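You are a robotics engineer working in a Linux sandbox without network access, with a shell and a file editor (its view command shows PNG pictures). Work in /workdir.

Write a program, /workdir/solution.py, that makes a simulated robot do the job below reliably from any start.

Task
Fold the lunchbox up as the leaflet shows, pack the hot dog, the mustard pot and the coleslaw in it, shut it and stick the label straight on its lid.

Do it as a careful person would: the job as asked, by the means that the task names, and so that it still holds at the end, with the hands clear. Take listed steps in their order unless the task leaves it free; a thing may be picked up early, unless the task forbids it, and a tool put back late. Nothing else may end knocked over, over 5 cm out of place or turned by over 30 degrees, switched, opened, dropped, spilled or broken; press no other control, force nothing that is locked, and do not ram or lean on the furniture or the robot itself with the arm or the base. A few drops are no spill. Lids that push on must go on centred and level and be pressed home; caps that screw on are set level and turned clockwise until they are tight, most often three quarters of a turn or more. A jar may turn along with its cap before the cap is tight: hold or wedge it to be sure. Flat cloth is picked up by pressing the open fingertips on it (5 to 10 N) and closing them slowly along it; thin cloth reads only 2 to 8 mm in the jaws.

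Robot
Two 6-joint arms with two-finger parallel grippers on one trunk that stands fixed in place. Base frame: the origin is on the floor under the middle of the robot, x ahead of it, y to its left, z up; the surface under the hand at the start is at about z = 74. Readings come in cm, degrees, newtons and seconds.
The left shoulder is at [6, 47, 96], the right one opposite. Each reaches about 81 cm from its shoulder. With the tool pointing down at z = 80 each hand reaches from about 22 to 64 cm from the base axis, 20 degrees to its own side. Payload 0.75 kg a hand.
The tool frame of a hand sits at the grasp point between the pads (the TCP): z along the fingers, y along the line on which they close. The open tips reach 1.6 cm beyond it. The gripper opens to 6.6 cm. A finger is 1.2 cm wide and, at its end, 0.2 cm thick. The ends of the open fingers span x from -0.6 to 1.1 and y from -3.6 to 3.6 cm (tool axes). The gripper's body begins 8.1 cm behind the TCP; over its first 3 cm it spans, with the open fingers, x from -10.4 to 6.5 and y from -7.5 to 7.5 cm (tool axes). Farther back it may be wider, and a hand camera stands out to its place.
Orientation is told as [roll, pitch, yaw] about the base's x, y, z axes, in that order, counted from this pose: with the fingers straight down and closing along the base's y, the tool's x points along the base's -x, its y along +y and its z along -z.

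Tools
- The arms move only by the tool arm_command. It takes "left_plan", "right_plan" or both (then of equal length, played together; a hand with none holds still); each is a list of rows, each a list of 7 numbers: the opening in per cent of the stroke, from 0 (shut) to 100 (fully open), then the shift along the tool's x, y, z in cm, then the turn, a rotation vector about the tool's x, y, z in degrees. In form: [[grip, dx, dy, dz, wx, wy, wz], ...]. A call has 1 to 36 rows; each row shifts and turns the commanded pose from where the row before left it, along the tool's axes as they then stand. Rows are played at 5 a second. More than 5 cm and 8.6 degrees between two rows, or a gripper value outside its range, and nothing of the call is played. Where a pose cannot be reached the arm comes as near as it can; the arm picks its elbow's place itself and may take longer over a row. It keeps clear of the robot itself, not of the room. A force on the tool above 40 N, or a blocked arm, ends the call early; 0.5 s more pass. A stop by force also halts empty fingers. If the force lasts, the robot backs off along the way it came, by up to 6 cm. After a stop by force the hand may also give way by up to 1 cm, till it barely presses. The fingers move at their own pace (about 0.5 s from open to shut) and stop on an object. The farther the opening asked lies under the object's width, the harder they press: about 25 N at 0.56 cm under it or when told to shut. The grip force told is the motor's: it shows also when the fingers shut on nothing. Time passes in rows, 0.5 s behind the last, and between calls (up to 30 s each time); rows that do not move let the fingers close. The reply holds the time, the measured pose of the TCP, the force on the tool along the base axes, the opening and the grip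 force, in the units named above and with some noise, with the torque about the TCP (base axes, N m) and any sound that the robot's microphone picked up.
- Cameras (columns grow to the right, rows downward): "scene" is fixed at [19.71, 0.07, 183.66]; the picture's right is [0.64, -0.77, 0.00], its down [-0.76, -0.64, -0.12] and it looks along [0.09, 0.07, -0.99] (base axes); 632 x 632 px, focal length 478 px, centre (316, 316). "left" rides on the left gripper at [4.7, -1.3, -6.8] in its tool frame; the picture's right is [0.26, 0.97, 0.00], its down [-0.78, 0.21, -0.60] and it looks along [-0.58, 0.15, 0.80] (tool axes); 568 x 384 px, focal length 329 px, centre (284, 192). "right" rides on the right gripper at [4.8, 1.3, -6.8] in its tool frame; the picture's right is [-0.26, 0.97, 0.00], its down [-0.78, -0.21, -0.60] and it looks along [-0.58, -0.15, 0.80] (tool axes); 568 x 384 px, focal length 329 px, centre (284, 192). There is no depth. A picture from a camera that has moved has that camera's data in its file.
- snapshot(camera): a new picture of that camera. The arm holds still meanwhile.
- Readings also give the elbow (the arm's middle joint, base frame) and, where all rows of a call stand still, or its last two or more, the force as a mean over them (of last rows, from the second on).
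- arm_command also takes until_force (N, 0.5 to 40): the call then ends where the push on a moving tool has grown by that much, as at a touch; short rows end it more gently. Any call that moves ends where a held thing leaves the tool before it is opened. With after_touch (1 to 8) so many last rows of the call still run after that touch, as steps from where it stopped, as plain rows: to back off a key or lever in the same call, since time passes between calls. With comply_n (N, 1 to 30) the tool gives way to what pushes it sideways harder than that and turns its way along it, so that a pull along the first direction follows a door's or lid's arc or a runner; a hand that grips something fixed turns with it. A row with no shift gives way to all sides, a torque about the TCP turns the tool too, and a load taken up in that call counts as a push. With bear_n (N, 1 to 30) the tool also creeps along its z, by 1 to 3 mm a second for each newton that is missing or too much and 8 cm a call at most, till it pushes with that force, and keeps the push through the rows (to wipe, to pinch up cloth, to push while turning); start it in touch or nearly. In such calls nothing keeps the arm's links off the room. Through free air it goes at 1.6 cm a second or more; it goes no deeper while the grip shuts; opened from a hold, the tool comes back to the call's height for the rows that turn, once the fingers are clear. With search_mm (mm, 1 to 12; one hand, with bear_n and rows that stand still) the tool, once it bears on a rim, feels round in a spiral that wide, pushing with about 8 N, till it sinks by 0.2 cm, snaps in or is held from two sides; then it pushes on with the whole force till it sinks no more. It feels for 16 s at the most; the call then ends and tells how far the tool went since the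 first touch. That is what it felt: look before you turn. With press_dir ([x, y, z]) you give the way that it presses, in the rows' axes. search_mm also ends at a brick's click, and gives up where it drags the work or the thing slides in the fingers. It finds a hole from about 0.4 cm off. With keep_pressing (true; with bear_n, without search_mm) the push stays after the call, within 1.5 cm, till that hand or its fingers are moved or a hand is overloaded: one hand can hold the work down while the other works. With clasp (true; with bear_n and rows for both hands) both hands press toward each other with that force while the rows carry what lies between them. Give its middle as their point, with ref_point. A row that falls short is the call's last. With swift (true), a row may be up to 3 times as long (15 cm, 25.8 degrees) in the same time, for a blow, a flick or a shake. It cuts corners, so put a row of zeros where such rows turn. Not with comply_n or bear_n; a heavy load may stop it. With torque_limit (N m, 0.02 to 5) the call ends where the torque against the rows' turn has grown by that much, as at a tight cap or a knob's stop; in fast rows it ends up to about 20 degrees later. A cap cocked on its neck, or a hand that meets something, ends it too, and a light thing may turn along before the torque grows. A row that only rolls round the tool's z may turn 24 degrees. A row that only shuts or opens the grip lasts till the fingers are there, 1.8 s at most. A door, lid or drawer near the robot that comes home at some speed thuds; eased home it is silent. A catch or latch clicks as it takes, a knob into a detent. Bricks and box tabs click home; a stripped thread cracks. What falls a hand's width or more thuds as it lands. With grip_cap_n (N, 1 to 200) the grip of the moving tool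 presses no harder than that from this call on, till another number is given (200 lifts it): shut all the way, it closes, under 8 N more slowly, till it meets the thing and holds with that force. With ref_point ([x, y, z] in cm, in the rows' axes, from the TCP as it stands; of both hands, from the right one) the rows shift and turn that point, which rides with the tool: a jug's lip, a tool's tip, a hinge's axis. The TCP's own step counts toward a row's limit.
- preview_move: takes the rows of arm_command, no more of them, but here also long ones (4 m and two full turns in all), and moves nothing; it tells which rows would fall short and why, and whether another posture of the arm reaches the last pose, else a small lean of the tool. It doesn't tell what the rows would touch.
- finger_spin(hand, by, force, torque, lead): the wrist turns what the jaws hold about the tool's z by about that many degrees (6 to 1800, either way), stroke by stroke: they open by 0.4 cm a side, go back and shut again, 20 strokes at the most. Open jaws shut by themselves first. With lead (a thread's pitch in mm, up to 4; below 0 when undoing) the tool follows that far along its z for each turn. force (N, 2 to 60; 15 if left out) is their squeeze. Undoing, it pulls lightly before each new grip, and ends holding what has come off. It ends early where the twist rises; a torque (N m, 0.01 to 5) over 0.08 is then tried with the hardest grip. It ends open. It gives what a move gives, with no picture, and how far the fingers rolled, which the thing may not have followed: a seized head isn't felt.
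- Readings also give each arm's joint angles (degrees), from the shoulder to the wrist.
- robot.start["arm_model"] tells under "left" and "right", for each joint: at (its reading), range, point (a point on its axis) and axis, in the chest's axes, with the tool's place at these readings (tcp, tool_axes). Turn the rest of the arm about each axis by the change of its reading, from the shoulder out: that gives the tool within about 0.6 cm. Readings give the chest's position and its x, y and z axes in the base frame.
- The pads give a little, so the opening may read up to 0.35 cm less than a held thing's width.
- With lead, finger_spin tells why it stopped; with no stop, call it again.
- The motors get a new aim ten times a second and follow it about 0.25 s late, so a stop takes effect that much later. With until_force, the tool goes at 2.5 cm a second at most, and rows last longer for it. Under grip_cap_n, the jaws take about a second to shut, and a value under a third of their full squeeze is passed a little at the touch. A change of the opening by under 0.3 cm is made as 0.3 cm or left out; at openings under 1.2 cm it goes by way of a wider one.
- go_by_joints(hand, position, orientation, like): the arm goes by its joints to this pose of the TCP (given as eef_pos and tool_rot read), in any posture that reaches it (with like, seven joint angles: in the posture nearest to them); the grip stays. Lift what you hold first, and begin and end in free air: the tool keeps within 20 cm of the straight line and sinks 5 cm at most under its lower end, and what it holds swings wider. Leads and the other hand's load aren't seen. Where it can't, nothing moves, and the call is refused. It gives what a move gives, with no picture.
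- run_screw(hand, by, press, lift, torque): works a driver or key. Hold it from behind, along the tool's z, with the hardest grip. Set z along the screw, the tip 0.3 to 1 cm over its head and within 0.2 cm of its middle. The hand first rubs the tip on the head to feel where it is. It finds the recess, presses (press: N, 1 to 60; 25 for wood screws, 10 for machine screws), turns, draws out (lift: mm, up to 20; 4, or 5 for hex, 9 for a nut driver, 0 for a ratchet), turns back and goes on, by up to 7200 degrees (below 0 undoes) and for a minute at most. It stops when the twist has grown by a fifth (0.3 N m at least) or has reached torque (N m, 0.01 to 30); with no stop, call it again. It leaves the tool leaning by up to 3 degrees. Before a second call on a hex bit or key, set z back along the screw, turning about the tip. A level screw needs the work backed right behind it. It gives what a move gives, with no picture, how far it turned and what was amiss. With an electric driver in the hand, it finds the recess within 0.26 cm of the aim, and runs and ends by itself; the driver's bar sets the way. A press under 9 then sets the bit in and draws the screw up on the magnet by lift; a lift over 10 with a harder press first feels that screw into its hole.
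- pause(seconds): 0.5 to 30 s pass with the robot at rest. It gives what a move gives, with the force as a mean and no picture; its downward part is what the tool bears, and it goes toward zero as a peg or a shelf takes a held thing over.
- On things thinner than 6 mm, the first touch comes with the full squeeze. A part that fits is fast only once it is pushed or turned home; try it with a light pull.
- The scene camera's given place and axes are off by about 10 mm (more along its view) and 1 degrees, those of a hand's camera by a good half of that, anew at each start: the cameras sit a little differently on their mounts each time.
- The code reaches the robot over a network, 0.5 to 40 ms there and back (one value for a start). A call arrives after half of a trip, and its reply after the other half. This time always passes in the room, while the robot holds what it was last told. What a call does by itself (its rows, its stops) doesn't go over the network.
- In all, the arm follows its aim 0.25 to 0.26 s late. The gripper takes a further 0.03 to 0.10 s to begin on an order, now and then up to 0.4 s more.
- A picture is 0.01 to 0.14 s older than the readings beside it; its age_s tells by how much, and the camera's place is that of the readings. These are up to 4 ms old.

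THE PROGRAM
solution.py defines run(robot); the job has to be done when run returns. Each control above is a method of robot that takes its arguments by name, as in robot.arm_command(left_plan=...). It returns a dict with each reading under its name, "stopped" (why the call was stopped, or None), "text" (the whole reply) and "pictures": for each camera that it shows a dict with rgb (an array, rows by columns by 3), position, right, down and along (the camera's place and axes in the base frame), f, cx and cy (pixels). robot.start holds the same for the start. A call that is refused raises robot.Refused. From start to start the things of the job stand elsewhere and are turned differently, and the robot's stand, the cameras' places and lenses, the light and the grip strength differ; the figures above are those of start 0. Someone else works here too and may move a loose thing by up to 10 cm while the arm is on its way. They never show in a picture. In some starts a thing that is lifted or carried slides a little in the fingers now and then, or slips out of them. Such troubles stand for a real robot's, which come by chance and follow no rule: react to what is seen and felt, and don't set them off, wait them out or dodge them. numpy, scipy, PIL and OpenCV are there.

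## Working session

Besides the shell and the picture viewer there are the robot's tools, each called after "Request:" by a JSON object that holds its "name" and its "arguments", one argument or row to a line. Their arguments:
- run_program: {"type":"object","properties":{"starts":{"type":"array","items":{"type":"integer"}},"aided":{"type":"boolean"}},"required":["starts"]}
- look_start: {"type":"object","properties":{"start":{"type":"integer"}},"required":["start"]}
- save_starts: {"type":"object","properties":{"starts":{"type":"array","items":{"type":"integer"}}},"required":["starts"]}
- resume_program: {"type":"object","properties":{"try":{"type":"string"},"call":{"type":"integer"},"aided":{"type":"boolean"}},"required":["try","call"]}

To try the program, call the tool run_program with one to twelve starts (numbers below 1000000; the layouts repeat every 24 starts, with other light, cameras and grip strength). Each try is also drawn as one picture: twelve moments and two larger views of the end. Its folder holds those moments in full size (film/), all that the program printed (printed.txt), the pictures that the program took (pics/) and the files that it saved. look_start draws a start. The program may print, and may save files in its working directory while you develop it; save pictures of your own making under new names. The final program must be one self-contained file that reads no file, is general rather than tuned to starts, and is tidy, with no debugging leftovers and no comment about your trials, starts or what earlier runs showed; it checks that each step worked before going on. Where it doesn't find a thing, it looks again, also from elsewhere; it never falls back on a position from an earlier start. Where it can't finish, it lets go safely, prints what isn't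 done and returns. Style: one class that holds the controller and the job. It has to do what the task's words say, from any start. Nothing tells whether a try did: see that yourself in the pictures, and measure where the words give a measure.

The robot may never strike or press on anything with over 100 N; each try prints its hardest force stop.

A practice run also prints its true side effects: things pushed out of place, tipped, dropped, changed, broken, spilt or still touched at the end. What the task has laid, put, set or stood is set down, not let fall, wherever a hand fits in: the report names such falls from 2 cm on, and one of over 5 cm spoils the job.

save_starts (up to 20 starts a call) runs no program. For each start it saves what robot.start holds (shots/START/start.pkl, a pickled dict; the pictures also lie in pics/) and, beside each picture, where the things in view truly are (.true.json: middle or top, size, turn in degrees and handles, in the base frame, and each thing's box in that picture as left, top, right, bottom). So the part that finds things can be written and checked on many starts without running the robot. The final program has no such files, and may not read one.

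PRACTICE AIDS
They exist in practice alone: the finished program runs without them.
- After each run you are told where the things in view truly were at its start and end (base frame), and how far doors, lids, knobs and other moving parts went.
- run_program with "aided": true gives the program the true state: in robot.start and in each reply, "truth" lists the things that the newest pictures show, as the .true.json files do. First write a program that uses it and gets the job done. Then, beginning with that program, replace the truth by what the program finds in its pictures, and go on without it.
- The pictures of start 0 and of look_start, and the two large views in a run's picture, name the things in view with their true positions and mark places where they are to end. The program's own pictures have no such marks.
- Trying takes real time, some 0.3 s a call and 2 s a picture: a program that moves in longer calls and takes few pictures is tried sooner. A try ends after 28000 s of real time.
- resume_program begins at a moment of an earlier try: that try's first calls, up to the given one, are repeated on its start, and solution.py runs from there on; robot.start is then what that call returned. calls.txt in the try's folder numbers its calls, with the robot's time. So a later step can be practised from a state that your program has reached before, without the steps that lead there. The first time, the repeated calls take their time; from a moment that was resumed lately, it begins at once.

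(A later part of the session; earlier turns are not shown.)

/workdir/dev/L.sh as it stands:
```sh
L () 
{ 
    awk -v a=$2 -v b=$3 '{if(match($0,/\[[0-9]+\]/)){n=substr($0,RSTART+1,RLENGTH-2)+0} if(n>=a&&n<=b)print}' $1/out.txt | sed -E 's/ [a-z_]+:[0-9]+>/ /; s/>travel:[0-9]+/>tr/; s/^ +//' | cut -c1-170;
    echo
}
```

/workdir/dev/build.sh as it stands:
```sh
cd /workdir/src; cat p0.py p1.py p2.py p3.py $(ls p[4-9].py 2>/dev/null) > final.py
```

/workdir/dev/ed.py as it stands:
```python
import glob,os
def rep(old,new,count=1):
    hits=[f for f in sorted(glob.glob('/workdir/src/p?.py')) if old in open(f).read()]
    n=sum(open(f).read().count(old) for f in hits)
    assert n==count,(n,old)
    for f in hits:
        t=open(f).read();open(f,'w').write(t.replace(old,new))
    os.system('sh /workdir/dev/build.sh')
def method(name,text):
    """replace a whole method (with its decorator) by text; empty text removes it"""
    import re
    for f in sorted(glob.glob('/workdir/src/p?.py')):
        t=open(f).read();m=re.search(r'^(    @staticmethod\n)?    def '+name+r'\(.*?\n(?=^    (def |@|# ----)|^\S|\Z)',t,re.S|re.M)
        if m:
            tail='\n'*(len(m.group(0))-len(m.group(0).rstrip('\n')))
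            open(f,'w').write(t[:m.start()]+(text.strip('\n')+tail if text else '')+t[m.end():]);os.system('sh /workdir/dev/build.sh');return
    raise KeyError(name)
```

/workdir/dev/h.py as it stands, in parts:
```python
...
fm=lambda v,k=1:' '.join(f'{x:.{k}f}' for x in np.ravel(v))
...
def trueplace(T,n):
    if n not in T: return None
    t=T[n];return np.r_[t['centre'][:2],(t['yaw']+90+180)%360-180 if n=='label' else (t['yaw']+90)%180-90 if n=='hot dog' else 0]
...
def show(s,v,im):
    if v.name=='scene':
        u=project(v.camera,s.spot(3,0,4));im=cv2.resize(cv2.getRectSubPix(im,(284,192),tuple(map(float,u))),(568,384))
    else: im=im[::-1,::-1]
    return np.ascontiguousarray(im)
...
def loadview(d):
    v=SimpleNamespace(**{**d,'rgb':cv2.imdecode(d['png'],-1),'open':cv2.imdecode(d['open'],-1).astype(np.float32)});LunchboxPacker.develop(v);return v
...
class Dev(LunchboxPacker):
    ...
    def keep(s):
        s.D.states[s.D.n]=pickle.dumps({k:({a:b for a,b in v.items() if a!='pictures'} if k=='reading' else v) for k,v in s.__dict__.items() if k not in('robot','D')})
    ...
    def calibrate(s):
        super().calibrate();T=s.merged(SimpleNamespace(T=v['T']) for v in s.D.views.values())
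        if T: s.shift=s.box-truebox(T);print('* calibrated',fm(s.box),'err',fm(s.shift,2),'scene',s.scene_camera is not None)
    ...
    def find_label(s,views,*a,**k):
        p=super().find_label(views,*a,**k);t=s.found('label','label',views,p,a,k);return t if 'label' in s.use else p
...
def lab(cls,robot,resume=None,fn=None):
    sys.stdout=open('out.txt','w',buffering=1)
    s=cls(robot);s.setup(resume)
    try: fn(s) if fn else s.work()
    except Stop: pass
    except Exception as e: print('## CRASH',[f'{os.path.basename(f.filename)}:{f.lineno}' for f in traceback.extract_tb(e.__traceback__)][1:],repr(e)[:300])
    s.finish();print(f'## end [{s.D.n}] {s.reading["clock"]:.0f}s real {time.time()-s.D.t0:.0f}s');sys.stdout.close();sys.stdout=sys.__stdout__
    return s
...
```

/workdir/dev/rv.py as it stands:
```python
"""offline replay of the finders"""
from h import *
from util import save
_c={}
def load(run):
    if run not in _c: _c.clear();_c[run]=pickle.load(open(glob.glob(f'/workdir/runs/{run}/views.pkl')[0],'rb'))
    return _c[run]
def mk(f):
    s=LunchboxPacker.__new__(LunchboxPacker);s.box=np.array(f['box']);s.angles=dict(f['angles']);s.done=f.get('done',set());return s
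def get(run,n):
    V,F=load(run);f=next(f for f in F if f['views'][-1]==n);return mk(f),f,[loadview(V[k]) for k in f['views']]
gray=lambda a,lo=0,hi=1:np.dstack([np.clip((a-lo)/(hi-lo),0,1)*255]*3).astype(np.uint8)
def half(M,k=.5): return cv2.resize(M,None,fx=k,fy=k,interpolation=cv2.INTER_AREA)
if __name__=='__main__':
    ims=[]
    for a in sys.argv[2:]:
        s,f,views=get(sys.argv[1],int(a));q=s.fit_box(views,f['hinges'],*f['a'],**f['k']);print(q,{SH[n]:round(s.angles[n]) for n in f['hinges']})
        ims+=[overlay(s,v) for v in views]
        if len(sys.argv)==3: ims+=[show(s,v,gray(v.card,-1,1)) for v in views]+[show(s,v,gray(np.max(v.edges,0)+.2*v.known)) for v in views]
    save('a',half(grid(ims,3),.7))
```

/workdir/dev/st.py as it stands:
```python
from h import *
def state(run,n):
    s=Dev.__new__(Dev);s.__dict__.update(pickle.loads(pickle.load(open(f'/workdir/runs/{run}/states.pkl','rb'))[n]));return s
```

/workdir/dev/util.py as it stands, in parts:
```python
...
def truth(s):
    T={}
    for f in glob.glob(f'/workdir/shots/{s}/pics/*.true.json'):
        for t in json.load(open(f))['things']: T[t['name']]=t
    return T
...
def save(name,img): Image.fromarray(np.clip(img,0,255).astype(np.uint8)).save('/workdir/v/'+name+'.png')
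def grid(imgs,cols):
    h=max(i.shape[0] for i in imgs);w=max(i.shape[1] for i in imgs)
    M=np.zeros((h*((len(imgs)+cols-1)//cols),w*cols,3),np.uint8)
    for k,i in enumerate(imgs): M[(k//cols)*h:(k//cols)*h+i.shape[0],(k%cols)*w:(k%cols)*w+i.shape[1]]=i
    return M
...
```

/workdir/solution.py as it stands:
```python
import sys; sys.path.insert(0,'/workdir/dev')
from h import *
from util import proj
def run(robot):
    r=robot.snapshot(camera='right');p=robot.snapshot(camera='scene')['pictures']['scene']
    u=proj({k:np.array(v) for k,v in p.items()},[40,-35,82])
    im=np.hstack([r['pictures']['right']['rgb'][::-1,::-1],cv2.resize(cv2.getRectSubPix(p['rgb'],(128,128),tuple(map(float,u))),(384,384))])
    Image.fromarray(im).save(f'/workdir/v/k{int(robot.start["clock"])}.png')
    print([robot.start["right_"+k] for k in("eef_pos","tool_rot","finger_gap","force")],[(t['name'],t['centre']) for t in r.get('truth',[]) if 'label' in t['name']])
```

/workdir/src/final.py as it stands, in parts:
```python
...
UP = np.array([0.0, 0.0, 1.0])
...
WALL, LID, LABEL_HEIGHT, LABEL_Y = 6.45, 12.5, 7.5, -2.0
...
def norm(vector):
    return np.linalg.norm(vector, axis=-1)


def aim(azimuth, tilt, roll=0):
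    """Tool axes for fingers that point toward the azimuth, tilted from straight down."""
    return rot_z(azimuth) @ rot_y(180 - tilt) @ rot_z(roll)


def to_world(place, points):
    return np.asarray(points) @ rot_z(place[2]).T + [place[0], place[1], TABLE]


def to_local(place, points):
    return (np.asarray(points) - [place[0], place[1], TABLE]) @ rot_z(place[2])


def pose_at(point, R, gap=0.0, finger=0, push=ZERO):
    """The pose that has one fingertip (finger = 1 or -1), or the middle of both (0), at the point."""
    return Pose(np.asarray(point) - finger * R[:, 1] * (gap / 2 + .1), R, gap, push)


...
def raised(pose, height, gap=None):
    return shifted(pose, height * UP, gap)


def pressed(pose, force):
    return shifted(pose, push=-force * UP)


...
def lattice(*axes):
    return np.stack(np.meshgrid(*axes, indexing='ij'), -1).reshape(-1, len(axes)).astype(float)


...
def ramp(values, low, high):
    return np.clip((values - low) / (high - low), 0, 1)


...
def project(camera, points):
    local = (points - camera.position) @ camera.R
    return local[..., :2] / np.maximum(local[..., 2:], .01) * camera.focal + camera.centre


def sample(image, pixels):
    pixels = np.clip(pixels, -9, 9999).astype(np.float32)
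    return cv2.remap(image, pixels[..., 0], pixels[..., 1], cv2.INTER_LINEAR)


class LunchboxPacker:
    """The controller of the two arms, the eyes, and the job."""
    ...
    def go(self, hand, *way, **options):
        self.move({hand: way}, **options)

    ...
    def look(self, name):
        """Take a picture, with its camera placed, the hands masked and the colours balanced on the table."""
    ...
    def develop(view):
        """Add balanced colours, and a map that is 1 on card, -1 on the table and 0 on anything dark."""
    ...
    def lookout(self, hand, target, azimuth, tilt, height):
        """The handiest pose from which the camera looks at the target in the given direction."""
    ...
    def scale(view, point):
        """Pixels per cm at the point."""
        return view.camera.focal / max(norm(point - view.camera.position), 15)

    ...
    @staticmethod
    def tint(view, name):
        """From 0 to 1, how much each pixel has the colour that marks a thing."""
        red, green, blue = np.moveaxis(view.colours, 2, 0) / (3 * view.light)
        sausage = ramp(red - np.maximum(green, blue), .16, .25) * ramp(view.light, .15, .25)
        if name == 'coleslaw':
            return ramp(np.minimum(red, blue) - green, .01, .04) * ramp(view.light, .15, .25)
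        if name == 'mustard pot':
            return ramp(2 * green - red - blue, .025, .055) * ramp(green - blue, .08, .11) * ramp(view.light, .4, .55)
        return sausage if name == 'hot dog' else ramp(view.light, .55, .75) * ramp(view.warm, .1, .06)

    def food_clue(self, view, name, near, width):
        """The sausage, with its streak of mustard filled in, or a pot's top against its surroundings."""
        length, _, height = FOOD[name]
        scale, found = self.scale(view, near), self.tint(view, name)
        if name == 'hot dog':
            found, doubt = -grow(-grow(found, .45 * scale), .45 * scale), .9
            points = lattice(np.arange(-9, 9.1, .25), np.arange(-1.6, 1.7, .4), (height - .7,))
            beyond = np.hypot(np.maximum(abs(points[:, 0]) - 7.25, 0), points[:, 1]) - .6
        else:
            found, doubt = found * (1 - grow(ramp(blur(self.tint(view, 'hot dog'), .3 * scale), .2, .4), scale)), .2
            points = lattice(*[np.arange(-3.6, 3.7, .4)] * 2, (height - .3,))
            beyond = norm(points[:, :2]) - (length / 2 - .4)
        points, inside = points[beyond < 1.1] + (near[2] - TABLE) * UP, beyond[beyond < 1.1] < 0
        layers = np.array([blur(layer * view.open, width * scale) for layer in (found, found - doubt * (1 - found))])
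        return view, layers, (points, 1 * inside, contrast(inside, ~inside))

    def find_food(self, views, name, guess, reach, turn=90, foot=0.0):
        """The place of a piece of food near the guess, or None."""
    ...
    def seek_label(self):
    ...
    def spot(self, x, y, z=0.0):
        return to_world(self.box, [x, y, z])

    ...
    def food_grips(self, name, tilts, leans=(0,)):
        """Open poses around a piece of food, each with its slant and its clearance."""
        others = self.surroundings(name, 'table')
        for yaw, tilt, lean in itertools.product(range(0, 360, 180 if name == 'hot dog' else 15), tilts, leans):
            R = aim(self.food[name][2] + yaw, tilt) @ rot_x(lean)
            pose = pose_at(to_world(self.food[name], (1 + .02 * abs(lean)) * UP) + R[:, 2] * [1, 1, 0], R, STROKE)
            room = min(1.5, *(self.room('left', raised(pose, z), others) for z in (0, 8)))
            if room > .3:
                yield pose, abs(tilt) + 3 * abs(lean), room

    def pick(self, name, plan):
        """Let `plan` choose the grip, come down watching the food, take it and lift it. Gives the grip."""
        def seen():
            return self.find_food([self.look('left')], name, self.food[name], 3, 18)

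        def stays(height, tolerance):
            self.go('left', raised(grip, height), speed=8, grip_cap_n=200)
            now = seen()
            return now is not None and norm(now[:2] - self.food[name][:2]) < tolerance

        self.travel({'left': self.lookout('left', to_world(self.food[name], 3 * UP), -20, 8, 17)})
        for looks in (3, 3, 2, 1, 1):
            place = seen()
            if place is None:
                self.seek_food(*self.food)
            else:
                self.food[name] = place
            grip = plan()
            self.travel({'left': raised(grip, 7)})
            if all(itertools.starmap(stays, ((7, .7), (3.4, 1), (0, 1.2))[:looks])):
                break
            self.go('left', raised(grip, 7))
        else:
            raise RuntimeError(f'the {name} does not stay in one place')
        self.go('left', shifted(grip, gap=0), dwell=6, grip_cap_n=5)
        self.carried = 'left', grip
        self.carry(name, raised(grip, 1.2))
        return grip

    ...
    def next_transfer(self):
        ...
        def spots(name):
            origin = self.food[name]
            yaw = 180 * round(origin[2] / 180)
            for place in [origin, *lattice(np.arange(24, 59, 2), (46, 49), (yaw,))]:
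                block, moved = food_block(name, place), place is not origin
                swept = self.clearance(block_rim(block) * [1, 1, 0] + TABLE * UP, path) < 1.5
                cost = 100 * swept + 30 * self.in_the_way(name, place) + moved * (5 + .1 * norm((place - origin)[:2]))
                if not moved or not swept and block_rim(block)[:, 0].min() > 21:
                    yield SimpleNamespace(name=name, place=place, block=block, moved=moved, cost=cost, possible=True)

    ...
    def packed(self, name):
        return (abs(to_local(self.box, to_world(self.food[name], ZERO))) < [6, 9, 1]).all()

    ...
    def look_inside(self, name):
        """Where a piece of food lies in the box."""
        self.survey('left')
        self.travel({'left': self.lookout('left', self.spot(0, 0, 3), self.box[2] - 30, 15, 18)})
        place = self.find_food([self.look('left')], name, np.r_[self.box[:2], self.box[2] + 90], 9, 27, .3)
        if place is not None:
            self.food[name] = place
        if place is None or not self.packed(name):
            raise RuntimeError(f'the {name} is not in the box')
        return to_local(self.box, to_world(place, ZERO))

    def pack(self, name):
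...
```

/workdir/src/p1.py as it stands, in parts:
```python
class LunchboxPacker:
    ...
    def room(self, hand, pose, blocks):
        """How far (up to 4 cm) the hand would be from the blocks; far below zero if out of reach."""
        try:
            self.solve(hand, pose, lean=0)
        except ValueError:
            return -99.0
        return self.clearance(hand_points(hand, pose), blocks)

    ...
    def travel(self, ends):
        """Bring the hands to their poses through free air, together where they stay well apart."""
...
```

View /workdir/v/a.png

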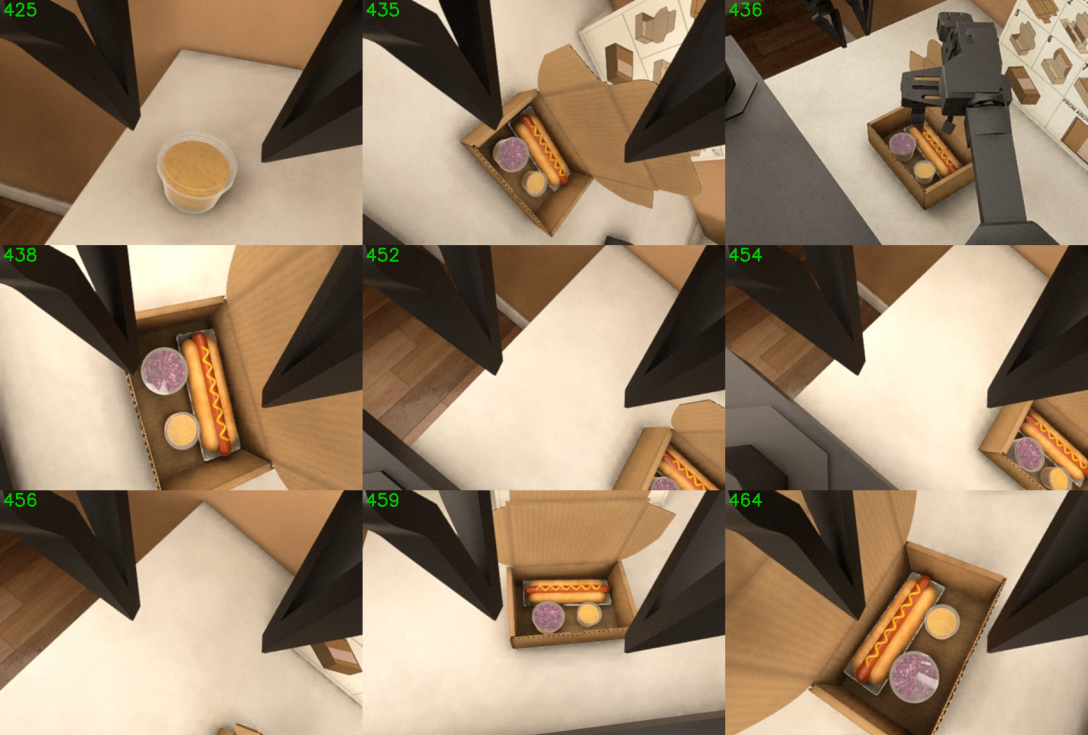

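```bash
cd /workdir/dev; grep -n "def develop" -A16 ../src/final.py; cat ev.py | head -40; python3 - <<'EOF'
from h import *
for n,(x,y) in ((425,(196,165)),(435,(535-362,183)),(438,(181,430-245)),(459,(588-362,614-490)),(464,(941-725,622-490))):
    im=np.array(Image.open(f'/workdir/runs/134_start92/pics/{n}_left.png').convert('RGB'))
    v=SimpleNamespace(rgb=im,open=np.ones(im.shape[:2],np.float32),name='left');LunchboxPacker.develop(v)
    X,Y=567-int(x*568/362.6),383-int(y*384/245);sl=np.s_[Y-8:Y+9,X-8:X+9]
    r,g,b=np.moveaxis(v.colours,2,0)/(3*v.light)
    print(n,im[sl].mean((0,1)).round(),(2*g-r-b)[sl].mean().round(3),(g-b)[sl].mean().round(3),v.light[sl].mean().round(2),LunchboxPacker.tint(v,'mustard pot')[sl].mean().round(2))
EOF
```

```text
643:    def develop(view):
644-        """Add balanced colours, and a map that is 1 on card, -1 on the table and 0 on anything dark."""
645-        camera, colours = view.camera, blur(view.rgb.astype(np.float32), .7)
646-        pixels = np.dstack(np.meshgrid(np.arange(colours.shape[1]), np.arange(colours.shape[0])))
647-        rays = np.dstack([(pixels - camera.centre) / camera.focal, np.ones(colours.shape[:2])]) @ camera.R.T
648-        ground = camera.position + rays * (TABLE - camera.position[2]) / np.minimum(rays[..., 2:], -1e-3)
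649-        view.bench = (ground[..., 0] > 8) & (ground[..., 0] < 64) & (abs(ground[..., 1] - 3) < 50)
650-        table = colours[view.bench][::7] if view.bench.mean() > .03 else colours.reshape(-1, 3)[::7]
651-        white = np.median(table[table.sum(1) >= .93 * np.percentile(table.sum(1), 97)], axis=0)
652-        view.colours = colours / np.maximum(white, 60).astype(np.float32)
653-        view.light = view.colours.mean(2) + .015
654-        view.warm = (view.colours[..., 0] - view.colours[..., 2]) / (3 * view.light)
655-        card = ramp(view.warm - .05 * ramp(view.light, .5, .3), .05, .08)
656-        view.card = (card - (1 - card) * ramp(view.light, .45, .6)) * view.open
657-
658-    def viewpoint(self, hand, target, R, height):
659-        """The open hand with these axes, at this height, looking at the target as nearly as it can."""
"""score the food and label finders on recorded views: ev.py kind runs..."""
from rv import *
kind=sys.argv[1];R={}
for d in sorted(sum((glob.glob(f'/workdir/runs/{p}*/views.pkl') for p in sys.argv[2:]),[])):
    run=d.split('/')[-2];V,F=load(run)
    for f in F:
        if f['kind']!=kind: continue
        s=mk(f);views=[loadview(V[k]) for k in f['views']];name=f['a'][0] if kind=='food' else 'label'
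        t=trueplace(Dev.merged(views),name);sc=[];rate=s.rate
        def spy(v,l,p,pl):
            r=rate(v,l,p,pl)
            if len(pl)==1: sc.append(r[0]/(p[2].clip(0).sum() if kind=='food' else 1))
            return r
        s.rate=spy;p=(s.find_food if kind=='food' else s.find_label)(views,*f['a'],**f['k'])
        if t is None:
            if views[0].T: print(run,f['views'],name,'absent',p,f'{max(sc):.2f}')
            continue
        t=t+f['shift']*[1,1,0]
        if p is None: print(run,f['views'],name,'MISS',f'{max(sc):.2f}',fm(t-f['a'][kind=='food']));continue
        e=np.r_[(p-t)[:2],((p-t+90)[2]%180-90)*(name in('hot dog','label'))];R.setdefault(name,[]).append([*e,max(sc)])
        if (abs(e)>[.5,.5,2.5]).any(): print(run,f['views'],name,fm(e),f'{max(sc):.2f}')
for n,r in R.items(): r=np.array(r);print(n,len(r),'mean',fm(r.mean(0),2),'sd',fm(r.std(0),2),'min score',fm(np.sort(r[:,3])[:5],2))Traceback (most recent call last):
  File "<stdin>", line 4, in <module>
  File "/workdir/src/final.py", line 645, in develop
    camera, colours = view.camera, blur(view.rgb.astype(np.float32), .7)
                      ^^^^^^^^^^^
AttributeError: 'types.SimpleNamespace' object has no attribute 'camera'
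```

```bash
cd /workdir/dev; cat >> st.py <<'EOF'
def picview(run,n):
    f=glob.glob(f'/workdir/runs/{run}/pics/{n:03d}_*.png')[0];im=np.array(Image.open(f).convert('RGB'));p=json.load(open(f[:-3]+'json'))
    v=SimpleNamespace(rgb=im,open=np.ones(im.shape[:2],np.float32),name=f[:-4].split('_')[-1],camera=SimpleNamespace(position=np.array(p['position']),R=np.array([p['right'],p['down'],p['along']]).T,focal=p['f'],centre=np.array([p['cx'],p['cy']])));LunchboxPacker.develop(v);return v
EOF
python3 - <<'EOF'
from st import *
from util import save
ims=[]
for n,(x,y) in ((425,(196,165)),(435,(535-362,183)),(438,(181,430-245)),(459,(588-362,614-490)),(464,(941-725,622-490))):
    v=picview('134_start92',n);im=v.rgb
    X,Y=567-int(x*568/362.6),383-int(y*384/245);sl=np.s_[Y-8:Y+9,X-8:X+9]
    r,g,b=np.moveaxis(v.colours,2,0)/(3*v.light)
    print(n,im[sl].mean((0,1)).round(),(im[sl].mean((0,1))/v.colours[sl].mean((0,1))).round(),(2*g-r-b)[sl].mean().round(3),(g-b)[sl].mean().round(3),v.light[sl].mean().round(2),LunchboxPacker.tint(v,'mustard pot')[sl].mean().round(2))
    ims.append(np.dstack([LunchboxPacker.tint(v,'mustard pot')*255,im[...,1]//2,LunchboxPacker.tint(v,'hot dog')*255]).astype(np.uint8)[::-1,::-1])
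save('a',cv2.resize(grid(ims[2::2],2),None,fx=.7,fy=.7))
EOF
export OMP_NUM_THREADS=1; timeout 550 python3 ev.py food 133 | grep -v "MISS 0.0\|absent" | tail -40
```

```text
425 [192. 140.  77.] [215. 194. 169.] 0.042 0.123 0.71 0.56
435 [220. 169.  93.] [228. 210. 186.] 0.062 0.131 0.77 0.98
438 [251. 195. 112.] [254. 243. 215.] 0.042 0.12 0.78 0.55
459 [249. 192.  96.] [253. 236. 212.] 0.083 0.157 0.76 1.0
464 [244. 188. 101.] [234. 214. 189.] 0.072 0.137 0.83 1.0
133_start39 [43] hot dog 1.7 2.9 -0.2 0.56
133_start39 [52] hot dog 2.1 3.6 -0.0 0.53
133_start39 [360] hot dog 3.3 0.0 -1.7 0.52
133_start39 [369] hot dog -0.6 -0.1 2.3 0.51
133_start39 [426] mustard pot MISS -0.05 -0.4 -0.1 0.0
133_start39 [435] mustard pot MISS -0.05 -0.3 0.1 0.0
133_start50 [43] coleslaw -0.5 -0.3 0.0 0.66
133_start50 [59] hot dog 0.7 -0.3 2.0 0.62
133_start50 [310] hot dog -0.7 -0.1 -0.5 0.70
133_start50 [319] hot dog 3.2 -0.1 1.3 0.47
133_start50 [356] coleslaw -0.5 -0.3 0.0 0.74
133_start50 [403] mustard pot -0.6 0.1 0.0 0.55
133_start50 [405] mustard pot MISS -0.06 0.3 -0.1 0.0
133_start50 [412] mustard pot -0.5 0.0 0.0 0.53
133_start50 [414] mustard pot MISS -0.02 0.5 -0.1 0.0
133_start50 [421] mustard pot -0.5 0.0 0.0 0.50
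133_start58 [34] mustard pot -0.5 0.4 0.0 0.90
133_start58 [55] hot dog 0.5 0.4 -0.2 0.63
133_start58 [59] hot dog 0.9 0.7 -0.2 0.64
133_start58 [82] mustard pot -0.5 0.4 0.0 0.89
133_start58 [309] hot dog 1.7 0.2 -0.4 0.53
133_start58 [318] hot dog -0.5 0.1 2.3 0.52
133_start58 [390] mustard pot -0.7 0.5 0.0 0.56
133_start58 [399] mustard pot MISS -0.03 0.2 -0.2 0.0
133_start58 [408] mustard pot MISS -0.03 0.2 -0.3 0.0
133_start58 [415] mustard pot MISS 0.24 0.2 -0.3 0.0
133_start67 [39] hot dog 0.7 -0.0 -1.4 0.62
133_start67 [41] hot dog 0.7 -0.2 -1.9 0.62
133_start67 [43] hot dog 1.0 -0.7 0.9 0.66
133_start67 [45] hot dog 0.9 -0.2 -1.3 0.62
133_start67 [48] hot dog 0.6 -0.1 -2.2 0.58
133_start67 [50] hot dog 0.7 -0.2 -2.2 0.60
133_start67 [52] hot dog 1.1 -0.3 -1.3 0.59
133_start67 [59] hot dog 0.6 0.2 -1.0 0.58
133_start67 [332] hot dog 1.3 0.3 -3.0 0.52
133_start67 [362] coleslaw -0.8 -0.3 0.0 0.33
133_start67 [393] mustard pot MISS -0.00 -0.2 -0.0 0.0
hot dog 160 mean 0.42 0.05 -0.30 0.68 sd 0.67 0.47 1.04 0.12 min score 0.38 0.43 0.45 0.45 0.47
coleslaw 120 mean -0.07 -0.08 0.00 0.80 sd 0.25 0.20 0.00 0.13 min score 0.33 0.38 0.48 0.49 0.51
mustard pot 146 mean -0.01 -0.06 0.00 0.77 sd 0.25 0.19 0.00 0.19 min score 0.25 0.27 0.28 0.28 0.33
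```

View /workdir/v/a.png

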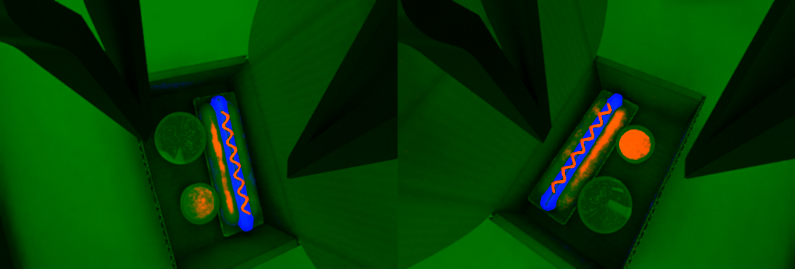

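```bash
cd /workdir/dev; cat > ms.py <<'EOF'
from rv import *
from util import save
rows=[];ims=[]
for d in sorted(glob.glob('/workdir/runs/133*/views.pkl')):
    run=d.split('/')[-2];V,F=load(run)
    for f in F:
        if f['kind']!='food' or f['a'][0]!='mustard pot': continue
        s=mk(f);v=loadview(V[f['views'][0]]);t=trueplace(v.T,'mustard pot')
        if t is None: continue
        t=t+f['shift']*[1,1,0];P=lattice(*[np.arange(-1.2,1.3,.3)]*2,(2.4,));u=project(v.camera,to_world(t,P))[None]
        if sample(v.open,u).mean()<.9: continue
        c=sample(v.colours,u)[0].mean(0);raw=sample(v.rgb.astype(np.float32),u)[0].mean(0);r,g,b=c/(c.sum()+.045)
        p=s.find_food([v],*f['a'],**f['k']);rows.append([2*g-r-b,g-b,r-g,c.mean(),p is not None])
        if p is None:
            print(run,v.n,fm(rows[-1],3),fm(raw,0),fm(raw/c,0));ims.append(v.rgb[::-1,::-1])
rows=np.array(rows);print(np.percentile(rows[:,:4],[0,5,25,50,75,95,100],axis=0).round(3))
save('a',cv2.resize(grid(ims[:12:2],3),None,fx=.5,fy=.5,interpolation=cv2.INTER_AREA))
EOF
python3 ms.py
```

```text
133_start24 384 0.024 0.098 0.074 0.622 0.000 166 136 95 213 213 211
133_start24 393 0.025 0.099 0.074 0.622 0.000 157 129 89 202 202 199
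133_start27 417 0.024 0.097 0.073 0.610 0.000 169 131 87 222 210 196
133_start27 426 0.023 0.095 0.073 0.612 0.000 172 134 89 225 214 199
133_start33 43 0.036 0.103 0.067 0.672 0.000 172 134 90 206 192 185
133_start33 399 0.025 0.090 0.065 0.656 0.000 196 153 109 243 228 222
133_start33 408 0.024 0.090 0.066 0.654 0.000 180 141 100 224 211 205
133_start36 356 0.074 0.164 0.090 0.665 0.000 199 151 71 221 211 187
133_start39 426 0.025 0.099 0.074 0.596 0.000 160 129 86 214 211 200
133_start39 435 0.024 0.097 0.073 0.592 0.000 152 123 82 206 203 192
133_start50 394 0.079 0.172 0.092 0.688 0.000 223 167 80 237 225 209
133_start50 405 0.015 0.083 0.068 0.654 0.000 182 142 99 227 214 198
133_start50 414 0.014 0.085 0.071 0.648 0.000 190 148 102 239 225 208
133_start58 399 0.015 0.087 0.072 0.592 0.000 186 152 110 254 253 248
133_start58 408 0.018 0.088 0.070 0.582 0.000 173 141 102 241 239 233
133_start58 415 0.033 0.111 0.078 0.633 0.000 198 159 104 245 242 236
133_start67 382 0.039 0.170 0.131 0.677 0.000 249 173 74 255 245 211
133_start67 393 0.024 0.102 0.078 0.551 0.000 158 109 63 226 193 162
133_start67 402 0.025 0.103 0.078 0.555 0.000 158 109 63 225 192 161
[[0.01 0.08 0.06 0.55]
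 [0.02 0.1  0.07 0.6 ]
 [0.04 0.12 0.07 0.67]
 [0.06 0.14 0.07 0.72]
 [0.08 0.16 0.08 0.75]
 [0.1  0.17 0.09 0.77]
 [0.11 0.18 0.13 0.82]]
```

View /workdir/v/a.png

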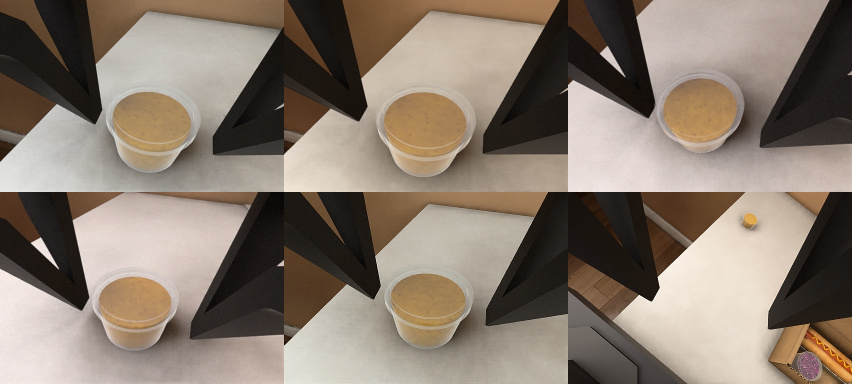

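```bash
cd /workdir/dev; python3 - <<'EOF'
from ed import *
rep('''    def tint(view, name):
''','''    def tint(view, name, shade=0.0):
''')
rep('''            return ramp(2 * green - red - blue, .025, .055) * ramp(green - blue, .08, .11) * ramp(view.light, .4, .55)
''','''            yellow = green - blue + .028 * shade
            return ramp(yellow + green - red, .025, .055) * ramp(yellow, .08, .11) * ramp(view.light, .4, .55)
''')
rep('''        scale, found = self.scale(view, near), self.tint(view, name)
''','''        scale = self.scale(view, near)
        found = self.tint(view, name, shade=ramp(scale, 15, 27))
''')
rep('''        def stays(height, tolerance):
            self.go('left', raised(grip, height), speed=8, grip_cap_n=200)
            now = seen()
            return now is not None and norm(now[:2] - self.food[name][:2]) < tolerance
''','''        def stays(height, along, across):
            self.go('left', raised(grip, height), speed=8, grip_cap_n=200)
            now, leeway = seen(), [along if name == 'hot dog' else across, across, 1]
            return now is not None and norm(to_local(self.food[name], to_world(now, ZERO)) / leeway) < 1
''')
rep("((7, .7), (3.4, 1), (0, 1.2))","((7, .9, .7), (3.4, 2, 1), (0, 4.5, 1.2))")
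rep('''        self.travel({'left': self.lookout('left', self.spot(0, 0, 3), self.box[2] - 30, 15, 18)})
        place = self.find_food([self.look('left')], name, np.r_[self.box[:2], self.box[2] + 90], 9, 27, .3)
        if place is not None:
            self.food[name] = place
        if place is None or not self.packed(name):
            raise RuntimeError(f'the {name} is not in the box')
        return to_local(self.box, to_world(place, ZERO))
''','''        for azimuth, tilt, height in ((-30, 15, 18), (-60, 24, 24)):
            self.travel({'left': self.lookout('left', self.spot(0, 0, 3), self.box[2] + azimuth, tilt, height)})
            place = self.find_food([self.look('left')], name, np.r_[self.box[:2], self.box[2] + 90], 9, 27, .3)
            if place is not None:
                self.food[name] = place
                if self.packed(name):
                    return to_local(self.box, to_world(place, ZERO))
        raise RuntimeError(f'the {name} is not in the box')
''')
EOF
export OMP_NUM_THREADS=1; timeout 550 python3 ev.py food 133 | grep "mustard" | grep -v "absent None" | tail -40; cd ../runs; . ../dev/L.sh; grep -n -B6 "out of reach, appr" 133_start58/out.txt | cut -c1-200
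```

```text
133_start33 [410] mustard pot 0.5 -0.1 0.0 0.79
133_start33 [413] mustard pot 0.5 -0.1 0.0 0.78
133_start36 [354] mustard pot MISS 0.00 19.4 4.7 0.0
133_start36 [356] mustard pot MISS 0.00 30.4 7.7 0.0
133_start36 [365] mustard pot MISS 0.00 -4.7 -3.0 0.0
133_start36 [367] mustard pot MISS 0.00 -8.3 -5.1 0.0
133_start50 [68] mustard pot absent [50.84 27.94  0.  ] 0.93
133_start50 [392] mustard pot MISS 0.00 21.4 5.1 0.0
133_start50 [394] mustard pot MISS 0.00 32.4 8.1 0.0
133_start50 [403] mustard pot -0.5 0.0 0.0 0.89
133_start50 [405] mustard pot -1.1 -0.1 0.0 0.27
133_start50 [412] mustard pot -0.5 0.0 0.0 0.89
133_start50 [414] mustard pot MISS 0.20 0.5 -0.1 0.0
133_start50 [421] mustard pot -0.5 0.0 0.0 0.88
133_start58 [34] mustard pot -0.5 0.4 0.0 0.90
133_start58 [82] mustard pot -0.5 0.4 0.0 0.89
133_start58 [390] mustard pot -0.7 0.5 0.0 0.56
133_start58 [399] mustard pot MISS 0.17 0.2 -0.2 0.0
133_start58 [408] mustard pot MISS 0.23 0.2 -0.3 0.0
133_start67 [380] mustard pot MISS 0.00 20.8 5.4 0.0
133_start67 [382] mustard pot MISS 0.00 31.8 8.4 0.0
133_start67 [393] mustard pot -0.6 -0.3 0.0 0.39
133_start67 [402] mustard pot -0.6 -0.3 0.0 0.43
mustard pot 159 mean -0.02 -0.07 0.00 0.83 sd 0.28 0.19 0.00 0.15 min score 0.27 0.36 0.38 0.38 0.39
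309-  [343] 605.8 pack:1606>pick:1105>travel:596 L(-14.3 33.9 7.9) e(-2 -0 -1) F(0 2 6) g6.60
310-  [344] 606.5 pack:1606>pick:1106>stays:1093 L(-14.4 34.0 7.9) e(-3 -0 -1) F(-0 0 4) g6.60
311-* coleslaw[345] (24.1 46.0 0.0) err(-0.1 0.1 0.0)
312-  [346] 607.7 pack:1606>pick:1106>stays:1093 L(-14.3 33.9 4.4) e(-2 -1 -0) F(2 0 6) g6.60
313-* coleslaw[347] (24.2 46.1 0.0) err(0.0 0.2 0.0)
314-  [348] 608.9 pack:1606>pick:1106>stays:1093 L(-14.3 33.8 1.8) e(-2 -1 8) F(3 0 5) g6.60
315:   !! left hand out of reach, approached as far as the arm can: row 3 (row 3: the arm would meet the robot's body; short by 0.9 cm and 0.0 degrees)
```

```bash
cd /workdir/dev; python3 - <<'EOF'
from ed import *
rep(".028 * shade",".034 * shade")
rep('''            room = min(1.5, *(self.room('left', raised(pose, z), others) for z in (0, 8)))
            if room > .3:
                yield pose, abs(tilt) + 3 * abs(lean), room
''','''            room = min(self.room('left', raised(pose, z), others) for z in (0, 8))
            if room > .3:
                yield pose, abs(tilt) + 3 * abs(lean), min(room, 1.2 + .2 * room)
''')
rep("lattice(np.arange(24, 59, 2), (46, 49), (yaw,))","lattice(np.arange(26, 59, 2), (46, 49), (yaw,))")
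EOF
python3 - <<'EOF'
from st import *
from util import truth
for n in range(24):
    L=trueplace(truth(n),'label');print(n,fm(L),fm(to_world(L,[[-5.7,3.8,0],[-5.7,0,0],[-5.7,-3.8,0]])[:,0]-18.1),end=' | ')
print(truth(18).get('label feeder'),truth(18)['label'])
EOF
ls -d ../runs/*_start18; for r in 111 115 116 117 118; do echo == $r; sed -n 5,40p ../runs/${r}_start18/solution.py | cut -c1-220; done 2>/dev/null | head -90
```

```text
0 28.7 -30.3 29.0 3.8 5.6 7.5 | 1 41.7 -33.7 11.0 17.3 18.0 18.7 | 2 34.7 -28.6 -36.0 14.2 12.0 9.8 | 3 34.1 -27.2 7.0 9.9 10.3 10.8 | 4 43.4 -35.1 0.0 19.6 19.6 19.6 | 5 31.0 -33.8 -21.0 8.9 7.6 6.2 | 6 33.7 -33.0 -8.0 10.5 10.0 9.4 | 7 45.8 -31.7 24.0 20.9 22.5 24.0 | 8 33.4 -28.8 -32.0 12.5 10.5 8.5 | 9 29.4 -25.2 -4.0 5.9 5.6 5.3 | 10 42.4 -34.1 6.0 18.2 18.6 19.0 | 11 39.1 -30.0 -26.0 17.5 15.9 14.2 | 12 45.4 -36.0 36.0 20.5 22.7 24.9 | 13 33.5 -29.1 24.0 8.6 10.2 11.7 | 14 43.5 -25.8 5.0 19.4 19.7 20.1 | 15 27.6 -27.0 -13.0 4.8 3.9 3.1 | 16 35.9 -30.5 -33.0 15.1 13.0 10.9 | 17 43.9 -35.9 36.0 19.0 21.2 23.4 | 18 24.2 -28.7 -1.0 0.5 0.4 0.3 | 19 42.9 -35.5 29.0 18.0 19.8 21.7 | 20 36.8 -27.8 24.0 11.9 13.5 15.0 | 21 35.1 -35.0 16.0 10.5 11.5 12.6 | 22 33.1 -30.3 -22.0 11.1 9.7 8.3 | 23 38.6 -28.7 19.0 13.9 15.1 16.3 | {'name': 'label feeder', 'centre': [26.8, -28.7, 77.7], 'size': [12.0, 11.8, 7.5], 'yaw': -91.0, 'tilt': 0, 'foot_top_z': [74.0, 81.5]} {'name': 'label', 'centre': [24.2, -28.7, 81.5], 'size': [7.6, 11.4, 0.0], 'yaw': -91.0, 'tilt': 0, 'foot_top_z': [81.4, 81.6]}
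../runs/111_start18
../runs/115_start18
../runs/116_start18
../runs/117_start18
../runs/118_start18
== 111
== 115
    s.anchor('right',pose_at([32,-31,92],aim(0,10,-90),STROKE))
    for az,t,roll,z,gap in [(0,15,-90,80.6,6.6),(0,15,-90,80.6,3),(0,0,-90,80.6,6.6),(0,0,-90,80.6,0),(0,40,-90,80,6.6),(0,40,-90,82.6,6.6),(0,25,-90,82.8,6.6),(0,25,-90,82.8,0),(0,15,-90,84,6.6),(0,15,-90,86,6.6),(0,15,
        R=aim(az,t,roll);f=-np.sign(R[2,1]) if t else -np.sign(R[0,1])
        o,A=forward('right',s.command['right']);rows=[];X=np.arange(26,16,-.3)
        for x in X:
            P=pose_at([x,-31,z],R,gap,f);tcp=P.p-R@TIP
            rows.append([gap/STROKE*100,*((tcp-o)@A),*turn_between(A,R)]);o,A=tcp,R
        r=robot.preview_move(right_plan=rows);m=re.search(r'rows? (\d+)',r['text'])
        print(az,t,z,gap,'first short x',f'{X[int(m.group(1))-1]:.1f}' if m else None,r['text'][:400] if az==0 and t==15 and gap==3 or not m else '')
== 116
    for turn,t,swing,z,gap in [(tu,t,sw,80.5,6.6) for sw in (60,45,-45,-60) for tu,t in((0,15),(20*np.sign(sw),15),(35*np.sign(sw),15),(20*np.sign(sw),25))]+[(0,t,0,z,0) for t in(-20,0,15) for z in (83,83.5)]:
        R=rot_z(turn)@rot_y(-t)@rot_x(swing)@aim(0,0,-90);f=-np.sign(R[0,1])
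        try: s.anchor('right',pose_at([27,-31,92],R,STROKE))
        except Exception as e: print(turn,t,swing,str(e)[:100]);continue
        o,A=forward('right',s.command['right']);rows=[];X=np.arange(26,16,-.2)
        for x in X:
            P=pose_at([x,-31,z],R,gap,f);tcp=P.p-R@TIP
            rows.append([gap/STROKE*100,*((tcp-o)@A),*turn_between(A,R)]);o,A=tcp,R
        r=robot.preview_move(right_plan=rows);m=re.search(r'rows? (\d+)',r['text'])
        print(turn,t,swing,z,gap,fm(s.command['right'][2:],0),'first short x',f'{X[int(m.group(1))-1]:.1f}' if m else None,re.sub(r'.*\(','',r['text'])[7:70])
== 117
    for turn,t,swing,z,gap in [(tu,t,sw,80.5,6.6) for sw in (60,45,-45,-60) for tu,t in((0,15),(20*np.sign(sw),15),(35*np.sign(sw),15),(20*np.sign(sw),25))]+[(0,t,0,z,0) for t in(-20,0,15) for z in (83,83.5)]:
        R=rot_z(turn)@rot_y(-t)@rot_x(swing)@aim(0,0,-90);f=-np.sign(R[0,1])
        try: s.anchor('right',pose_at([27,-31,92],R,STROKE))
        except Exception as e: print(turn,t,swing,str(e)[:100]);continue
        o,A=forward('right',s.command['right']);rows=[];X=np.arange(26,17,-.25)
        for x in X:
            P=pose_at([x,-31,z],R,gap,f);tcp=P.p-R@TIP
            rows.append([gap/STROKE*100,*((tcp-o)@A),*turn_between(A,R)]);o,A=tcp,R
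        r=robot.preview_move(right_plan=rows);m=re.search(r'rows? (\d+)',r['text'])
        print(turn,t,swing,z,gap,fm(s.command['right'][2:],0),'first short x',f'{X[int(m.group(1))-1]:.1f}' if m else None,re.sub(r'.*\(','',r['text'])[7:70])
== 118
        r=super().reaches(h,way);print('reaches',r,fm(to_local(s.label,way[-1].p)),len(way));return r
    def see2(s,tag):
        for c in('right','left'):
            v=s.look(c);s.D.shots=getattr(s.D,'shots',[])+[show(s,v,v.rgb)]
            if 'label' in v.T: print('%',tag,v.T['label'])
def fn(s):
    s.calibrate();s.seek_label();s.box=np.array([38.,6,0]);s.keep()
    swing=s.take_label()
    s.travel({'left':s.lookout('left',s.spot(3,0,5),-55,36,26)})
    P=raised(s.over_lid(s.label_target(),swing,52),5)
    s.go('right',*s.sweep('right',s.goal['right'],P),speed=16);s.keep();s.see2('held')
def run(robot): lab(X,robot,None,fn)
```

```bash
cd /workdir; cat > solution.py <<'EOF'
import sys; sys.path.insert(0,'/workdir/dev')
from h import *
class X(Dev):
    def see2(s,tag):
        v=s.look('right');im=show(s,v,v.rgb);cv2.putText(im,tag,(4,24),0,.9,(0,200,0),2);s.D.shots=getattr(s.D,'shots',[])+[im]
        T={**s.look('scene').T,**v.T};print('%',tag,[(T[k]['centre'],T[k]['yaw'],T[k]['foot_top_z']) for k in('label','label feeder') if k in T])
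def fn(s):
    s.calibrate();s.seek_label();s.keep()
    s.travel({'right': s.lookout('right', to_world(s.label, LABEL_HEIGHT * UP), s.label[2], 8, 21)})
    s.label=L=s.find_label([s.look('right')], s.label, 2, 8)
    def on(x,y,yaw):
        place=np.r_[to_world(L,[x,y,0])[:2],L[2]+yaw]
        return pose_at(to_world(place,[1,0,LABEL_HEIGHT]),aim(place[2],0),5)
    s.travel({'right':raised(on(0,0,0),2)});s.keep();s.see2('above')
    s.go('right',on(0,0,0),pressed(on(0,0,0),5),speed=3,dwell=2);s.see2('on')
    for a in((1.5,0,0),(2.6,-.5,15),(2.6,-1.5,45),(2.66,-3.1,90)):
        s.go('right',pressed(on(*a),5),speed=2,dwell=1);s.see2(str(a))
    s.go('right',raised(s.goal['right'],6));s.see2('up')
def run(robot): lab(X,robot,None,fn)
EOF
```

```text
(no output)
```

Request:
{"name": "run_program", "arguments": {
  "starts": [18],
  "aided": true
}}

```text
start 18: the program ran to its end; ended at 64 s after 55 calls; force stops 0; side effects: none; picture: runs/137_start18/film.png
truly, at the start (base frame, cm): lunchbox middle [25.6, 13.9, 74.2], turned -92.0 degrees; hot dog middle [29.4, 45.1, 76.0], turned 75.0 degrees; mustard pot middle [55.1, 32.0, 75.3], turned -17.0 degrees; coleslaw middle [44.1, 40.2, 75.7], turned 40.0 degrees; label middle [24.2, -28.7, 81.5], turned -91.0 degrees; lunchbox right outer wall middle [25.1, 0.4, 74.2], turned to 0.0 degrees (shut 90.0, open 0.0); lunchbox right back ear middle [34.5, 0.7, 74.1], turned to 0.0 degrees (shut 90.0, open 0.0); lunchbox right wall top middle [24.9, -3.0, 74.2], turned to 0.0 degrees (shut 90.0, open 0.0); lunchbox right inner wall middle [24.8, -6.5, 74.2], turned to 0.0 degrees (shut 90.0, open 0.0); lunchbox back wall middle [35.2, 13.5, 74.1], turned to 0.0 degrees (shut 90.0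, open 0.0); lunchbox right lid wing middle [44.2, 1.6, 74.1], turned to 0.0 degrees (shut 90.0, open 0.0); lunchbox front wall middle [16.1, 14.3, 74.2], turned to -0.0 degrees (shut 90.0, open 0.0); lunchbox lid middle [44.6, 13.1, 74.1], turned to -0.0 degrees (shut 90.0, open 0.0); lunchbox left inner wall middle [26.5, 34.3, 74.1], turned to -0.0 degrees (shut 90.0, open 0.0); lunchbox left wall top middle [26.4, 30.9, 74.2], turned to -0.0 degrees (shut 90.0, open 0.0); label feeder middle [26.8, -28.7, 77.7], turned -91.0 degrees
truly, at the end (base frame, cm): lunchbox middle [25.6, 13.9, 74.2], turned -92.0 degrees; hot dog middle [29.4, 45.1, 76.0], turned 75.0 degrees; lunchbox inside top [26.0, 13.9, 74.3], turned -92.0 degrees; mustard pot middle [55.1, 32.0, 75.3], turned -17.0 degrees; coleslaw middle [44.1, 40.2, 75.7], turned 40.0 degrees; label middle [24.2, -28.7, 81.5], turned -91.0 degrees; label feeder middle [26.8, -28.7, 77.7], turned -91.0 degrees; lunchbox left inner wall middle [26.5, 34.3, 74.1], turned to -0.0 degrees (shut 90.0, open 0.0); lunchbox left wall top middle [26.4, 30.9, 74.2], turned to -0.0 degrees (shut 90.0, open 0.0); lunchbox right inner wall middle [24.8, -6.5, 74.2], turned to 0.0 degrees (shut 90.0, open 0.0); lunchbox left outer wall middle [26.2, 27.4, 74.2], turned to 0.0 degrees (shut 90.0, open 0.0); lunchbox left back ear middle [35.6, 26.4, 74.1], turned to 0.0 degrees (shut 90.0, open 0.0); lunchbox right wall top middle [24.9, -3.0, 74.2], turned to 0.0 degrees (shut 90.0, open 0.0); lunchbox left front ear middle [16.8, 27.2, 74.2], turned to -0.0 degrees (shut 90.0, open 0.0); lunchbox right outer wall middle [25.1, 0.4, 74.2], turned to 0.0 degrees (shut 90.0, open 0.0); lunchbox left lid wing middle [45.2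, 24.7, 74.1], turned to 0.0 degrees (shut 90.0, open 0.0)
truly, parts that move: lunchbox right outer wall turns from 90 (shut) to 0 (open) degrees: 0 at the start, 0 to 0 on the way, 0 at the end; lunchbox right back ear turns from 90 (shut) to 0 (open) degrees: 0 at the start, 0 to 0 on the way, 0 at the end; lunchbox right wall top turns from 90 (shut) to 0 (open) degrees: 0 at the start, 0 to 0 on the way, 0 at the end; lunchbox right inner wall turns from 90 (shut) to 0 (open) degrees: 0 at the start, 0 to 0 on the way, 0 at the end; lunchbox back wall turns from 90 (shut) to 0 (open) degrees: 0 at the start, 0 to 0 on the way, 0 at the end; lunchbox right lid wing turns from 90 (shut) to 0 (open) degrees: 0 at the start, 0 to 0 on the way, 0 at the end; lunchbox front wall turns from 90 (shut) to 0 (open) degrees: -0 at the start, -0 to -0 on the way, -0 at the end; lunchbox lid turns from 90 (shut) to 0 (open) degrees: -0 at the start, -0 to -0 on the way, -0 at the end
```

```bash
cd /workdir; tail -22 runs/137_start18/out.txt | cut -c1-200
```

```text
  [27] 42.5 calibrate:817>travel:601 L(-1.9 1.1 22.3) e(2 1 3) F(-4 9 -3) g6.60
  [29] 45.6 calibrate:822>travel:601 L(2.4 30.9 23.9) e(1 -3 -1) F(8 -1 2) g6.60
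* calibrated 25.8 13.6 -3.5 err 0.17 -0.27 -1.12 scene True
  [31] 47.4 seek_label:1048>travel:601 R(6.1 -46.5 29.2) e(1 -3 2) F(-8 -3 -4) g6.60
* label[32] (23.8 -28.4 -2.2) err(-0.5 0.6 -1.2)
  [33] 49.3 travel:601 R(0.9 -42.3 21.1) e(1 -3 1) F(0 1 5) g6.60
* label[34] (23.8 -28.8 -1.8) err(-0.5 0.2 -0.8)
  [35] 51.7 travel:601 R(1.7 -42.5 9.5) e(0 -1 0) F(6 7 -3) g5.04
% above [([24.2, -28.7, 81.5], -91.0, [81.4, 81.6]), ([26.8, -28.7, 77.7], -91.0, [74.0, 81.5])]
  [38] 53.8  R(1.7 -42.7 7.7) e(0 -3 2) F(-0 -1 21) g5.04
% on [([24.2, -28.7, 81.5], -91.0, [81.4, 81.6]), ([26.8, -28.7, 77.7], -91.0, [74.0, 81.5])]
  [41] 55.4  R(2.8 -42.4 7.7) e(-4 -1 2) F(-15 -3 15) g5.04
% (1.5, 0, 0) [([24.2, -28.7, 81.5], -91.0, [81.4, 81.6]), ([26.8, -28.7, 77.7], -91.0, [74.0, 81.5])]
  [44] 57.1  R(3.7 -42.7 7.6) e(-5 -1 1) F(-15 -2 17) g4.99
% (2.6, -0.5, 15) [([24.2, -28.7, 81.5], -91.0, [81.4, 81.6]), ([26.8, -28.7, 77.7], -91.0, [74.0, 81.5])]
  [47] 59.4  R(3.7 -43.4 7.7) e(-3 -3 2) F(-2 3 7) g4.99
% (2.6, -1.5, 45) [([24.2, -28.7, 81.5], -91.0, [81.4, 81.6]), ([26.8, -28.7, 77.7], -91.0, [74.0, 81.5])]
  [50] 62.3  R(3.5 -44.4 7.7) e(1 1 2) F(7 9 1) g5.02
% (2.66, -3.1, 90) [([24.2, -28.7, 81.5], -91.0, [81.4, 81.6]), ([26.8, -28.7, 77.7], -91.0, [74.0, 81.5])]
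  [53] 63.6  R(3.5 -44.8 13.7) e(1 -3 2) F(-0 1 -7) g5.04
% up [([24.2, -28.7, 81.5], -91.0, [81.4, 81.6]), ([26.8, -28.7, 77.7], -91.0, [74.0, 81.5])]
## end [55] 64s real 68s
```

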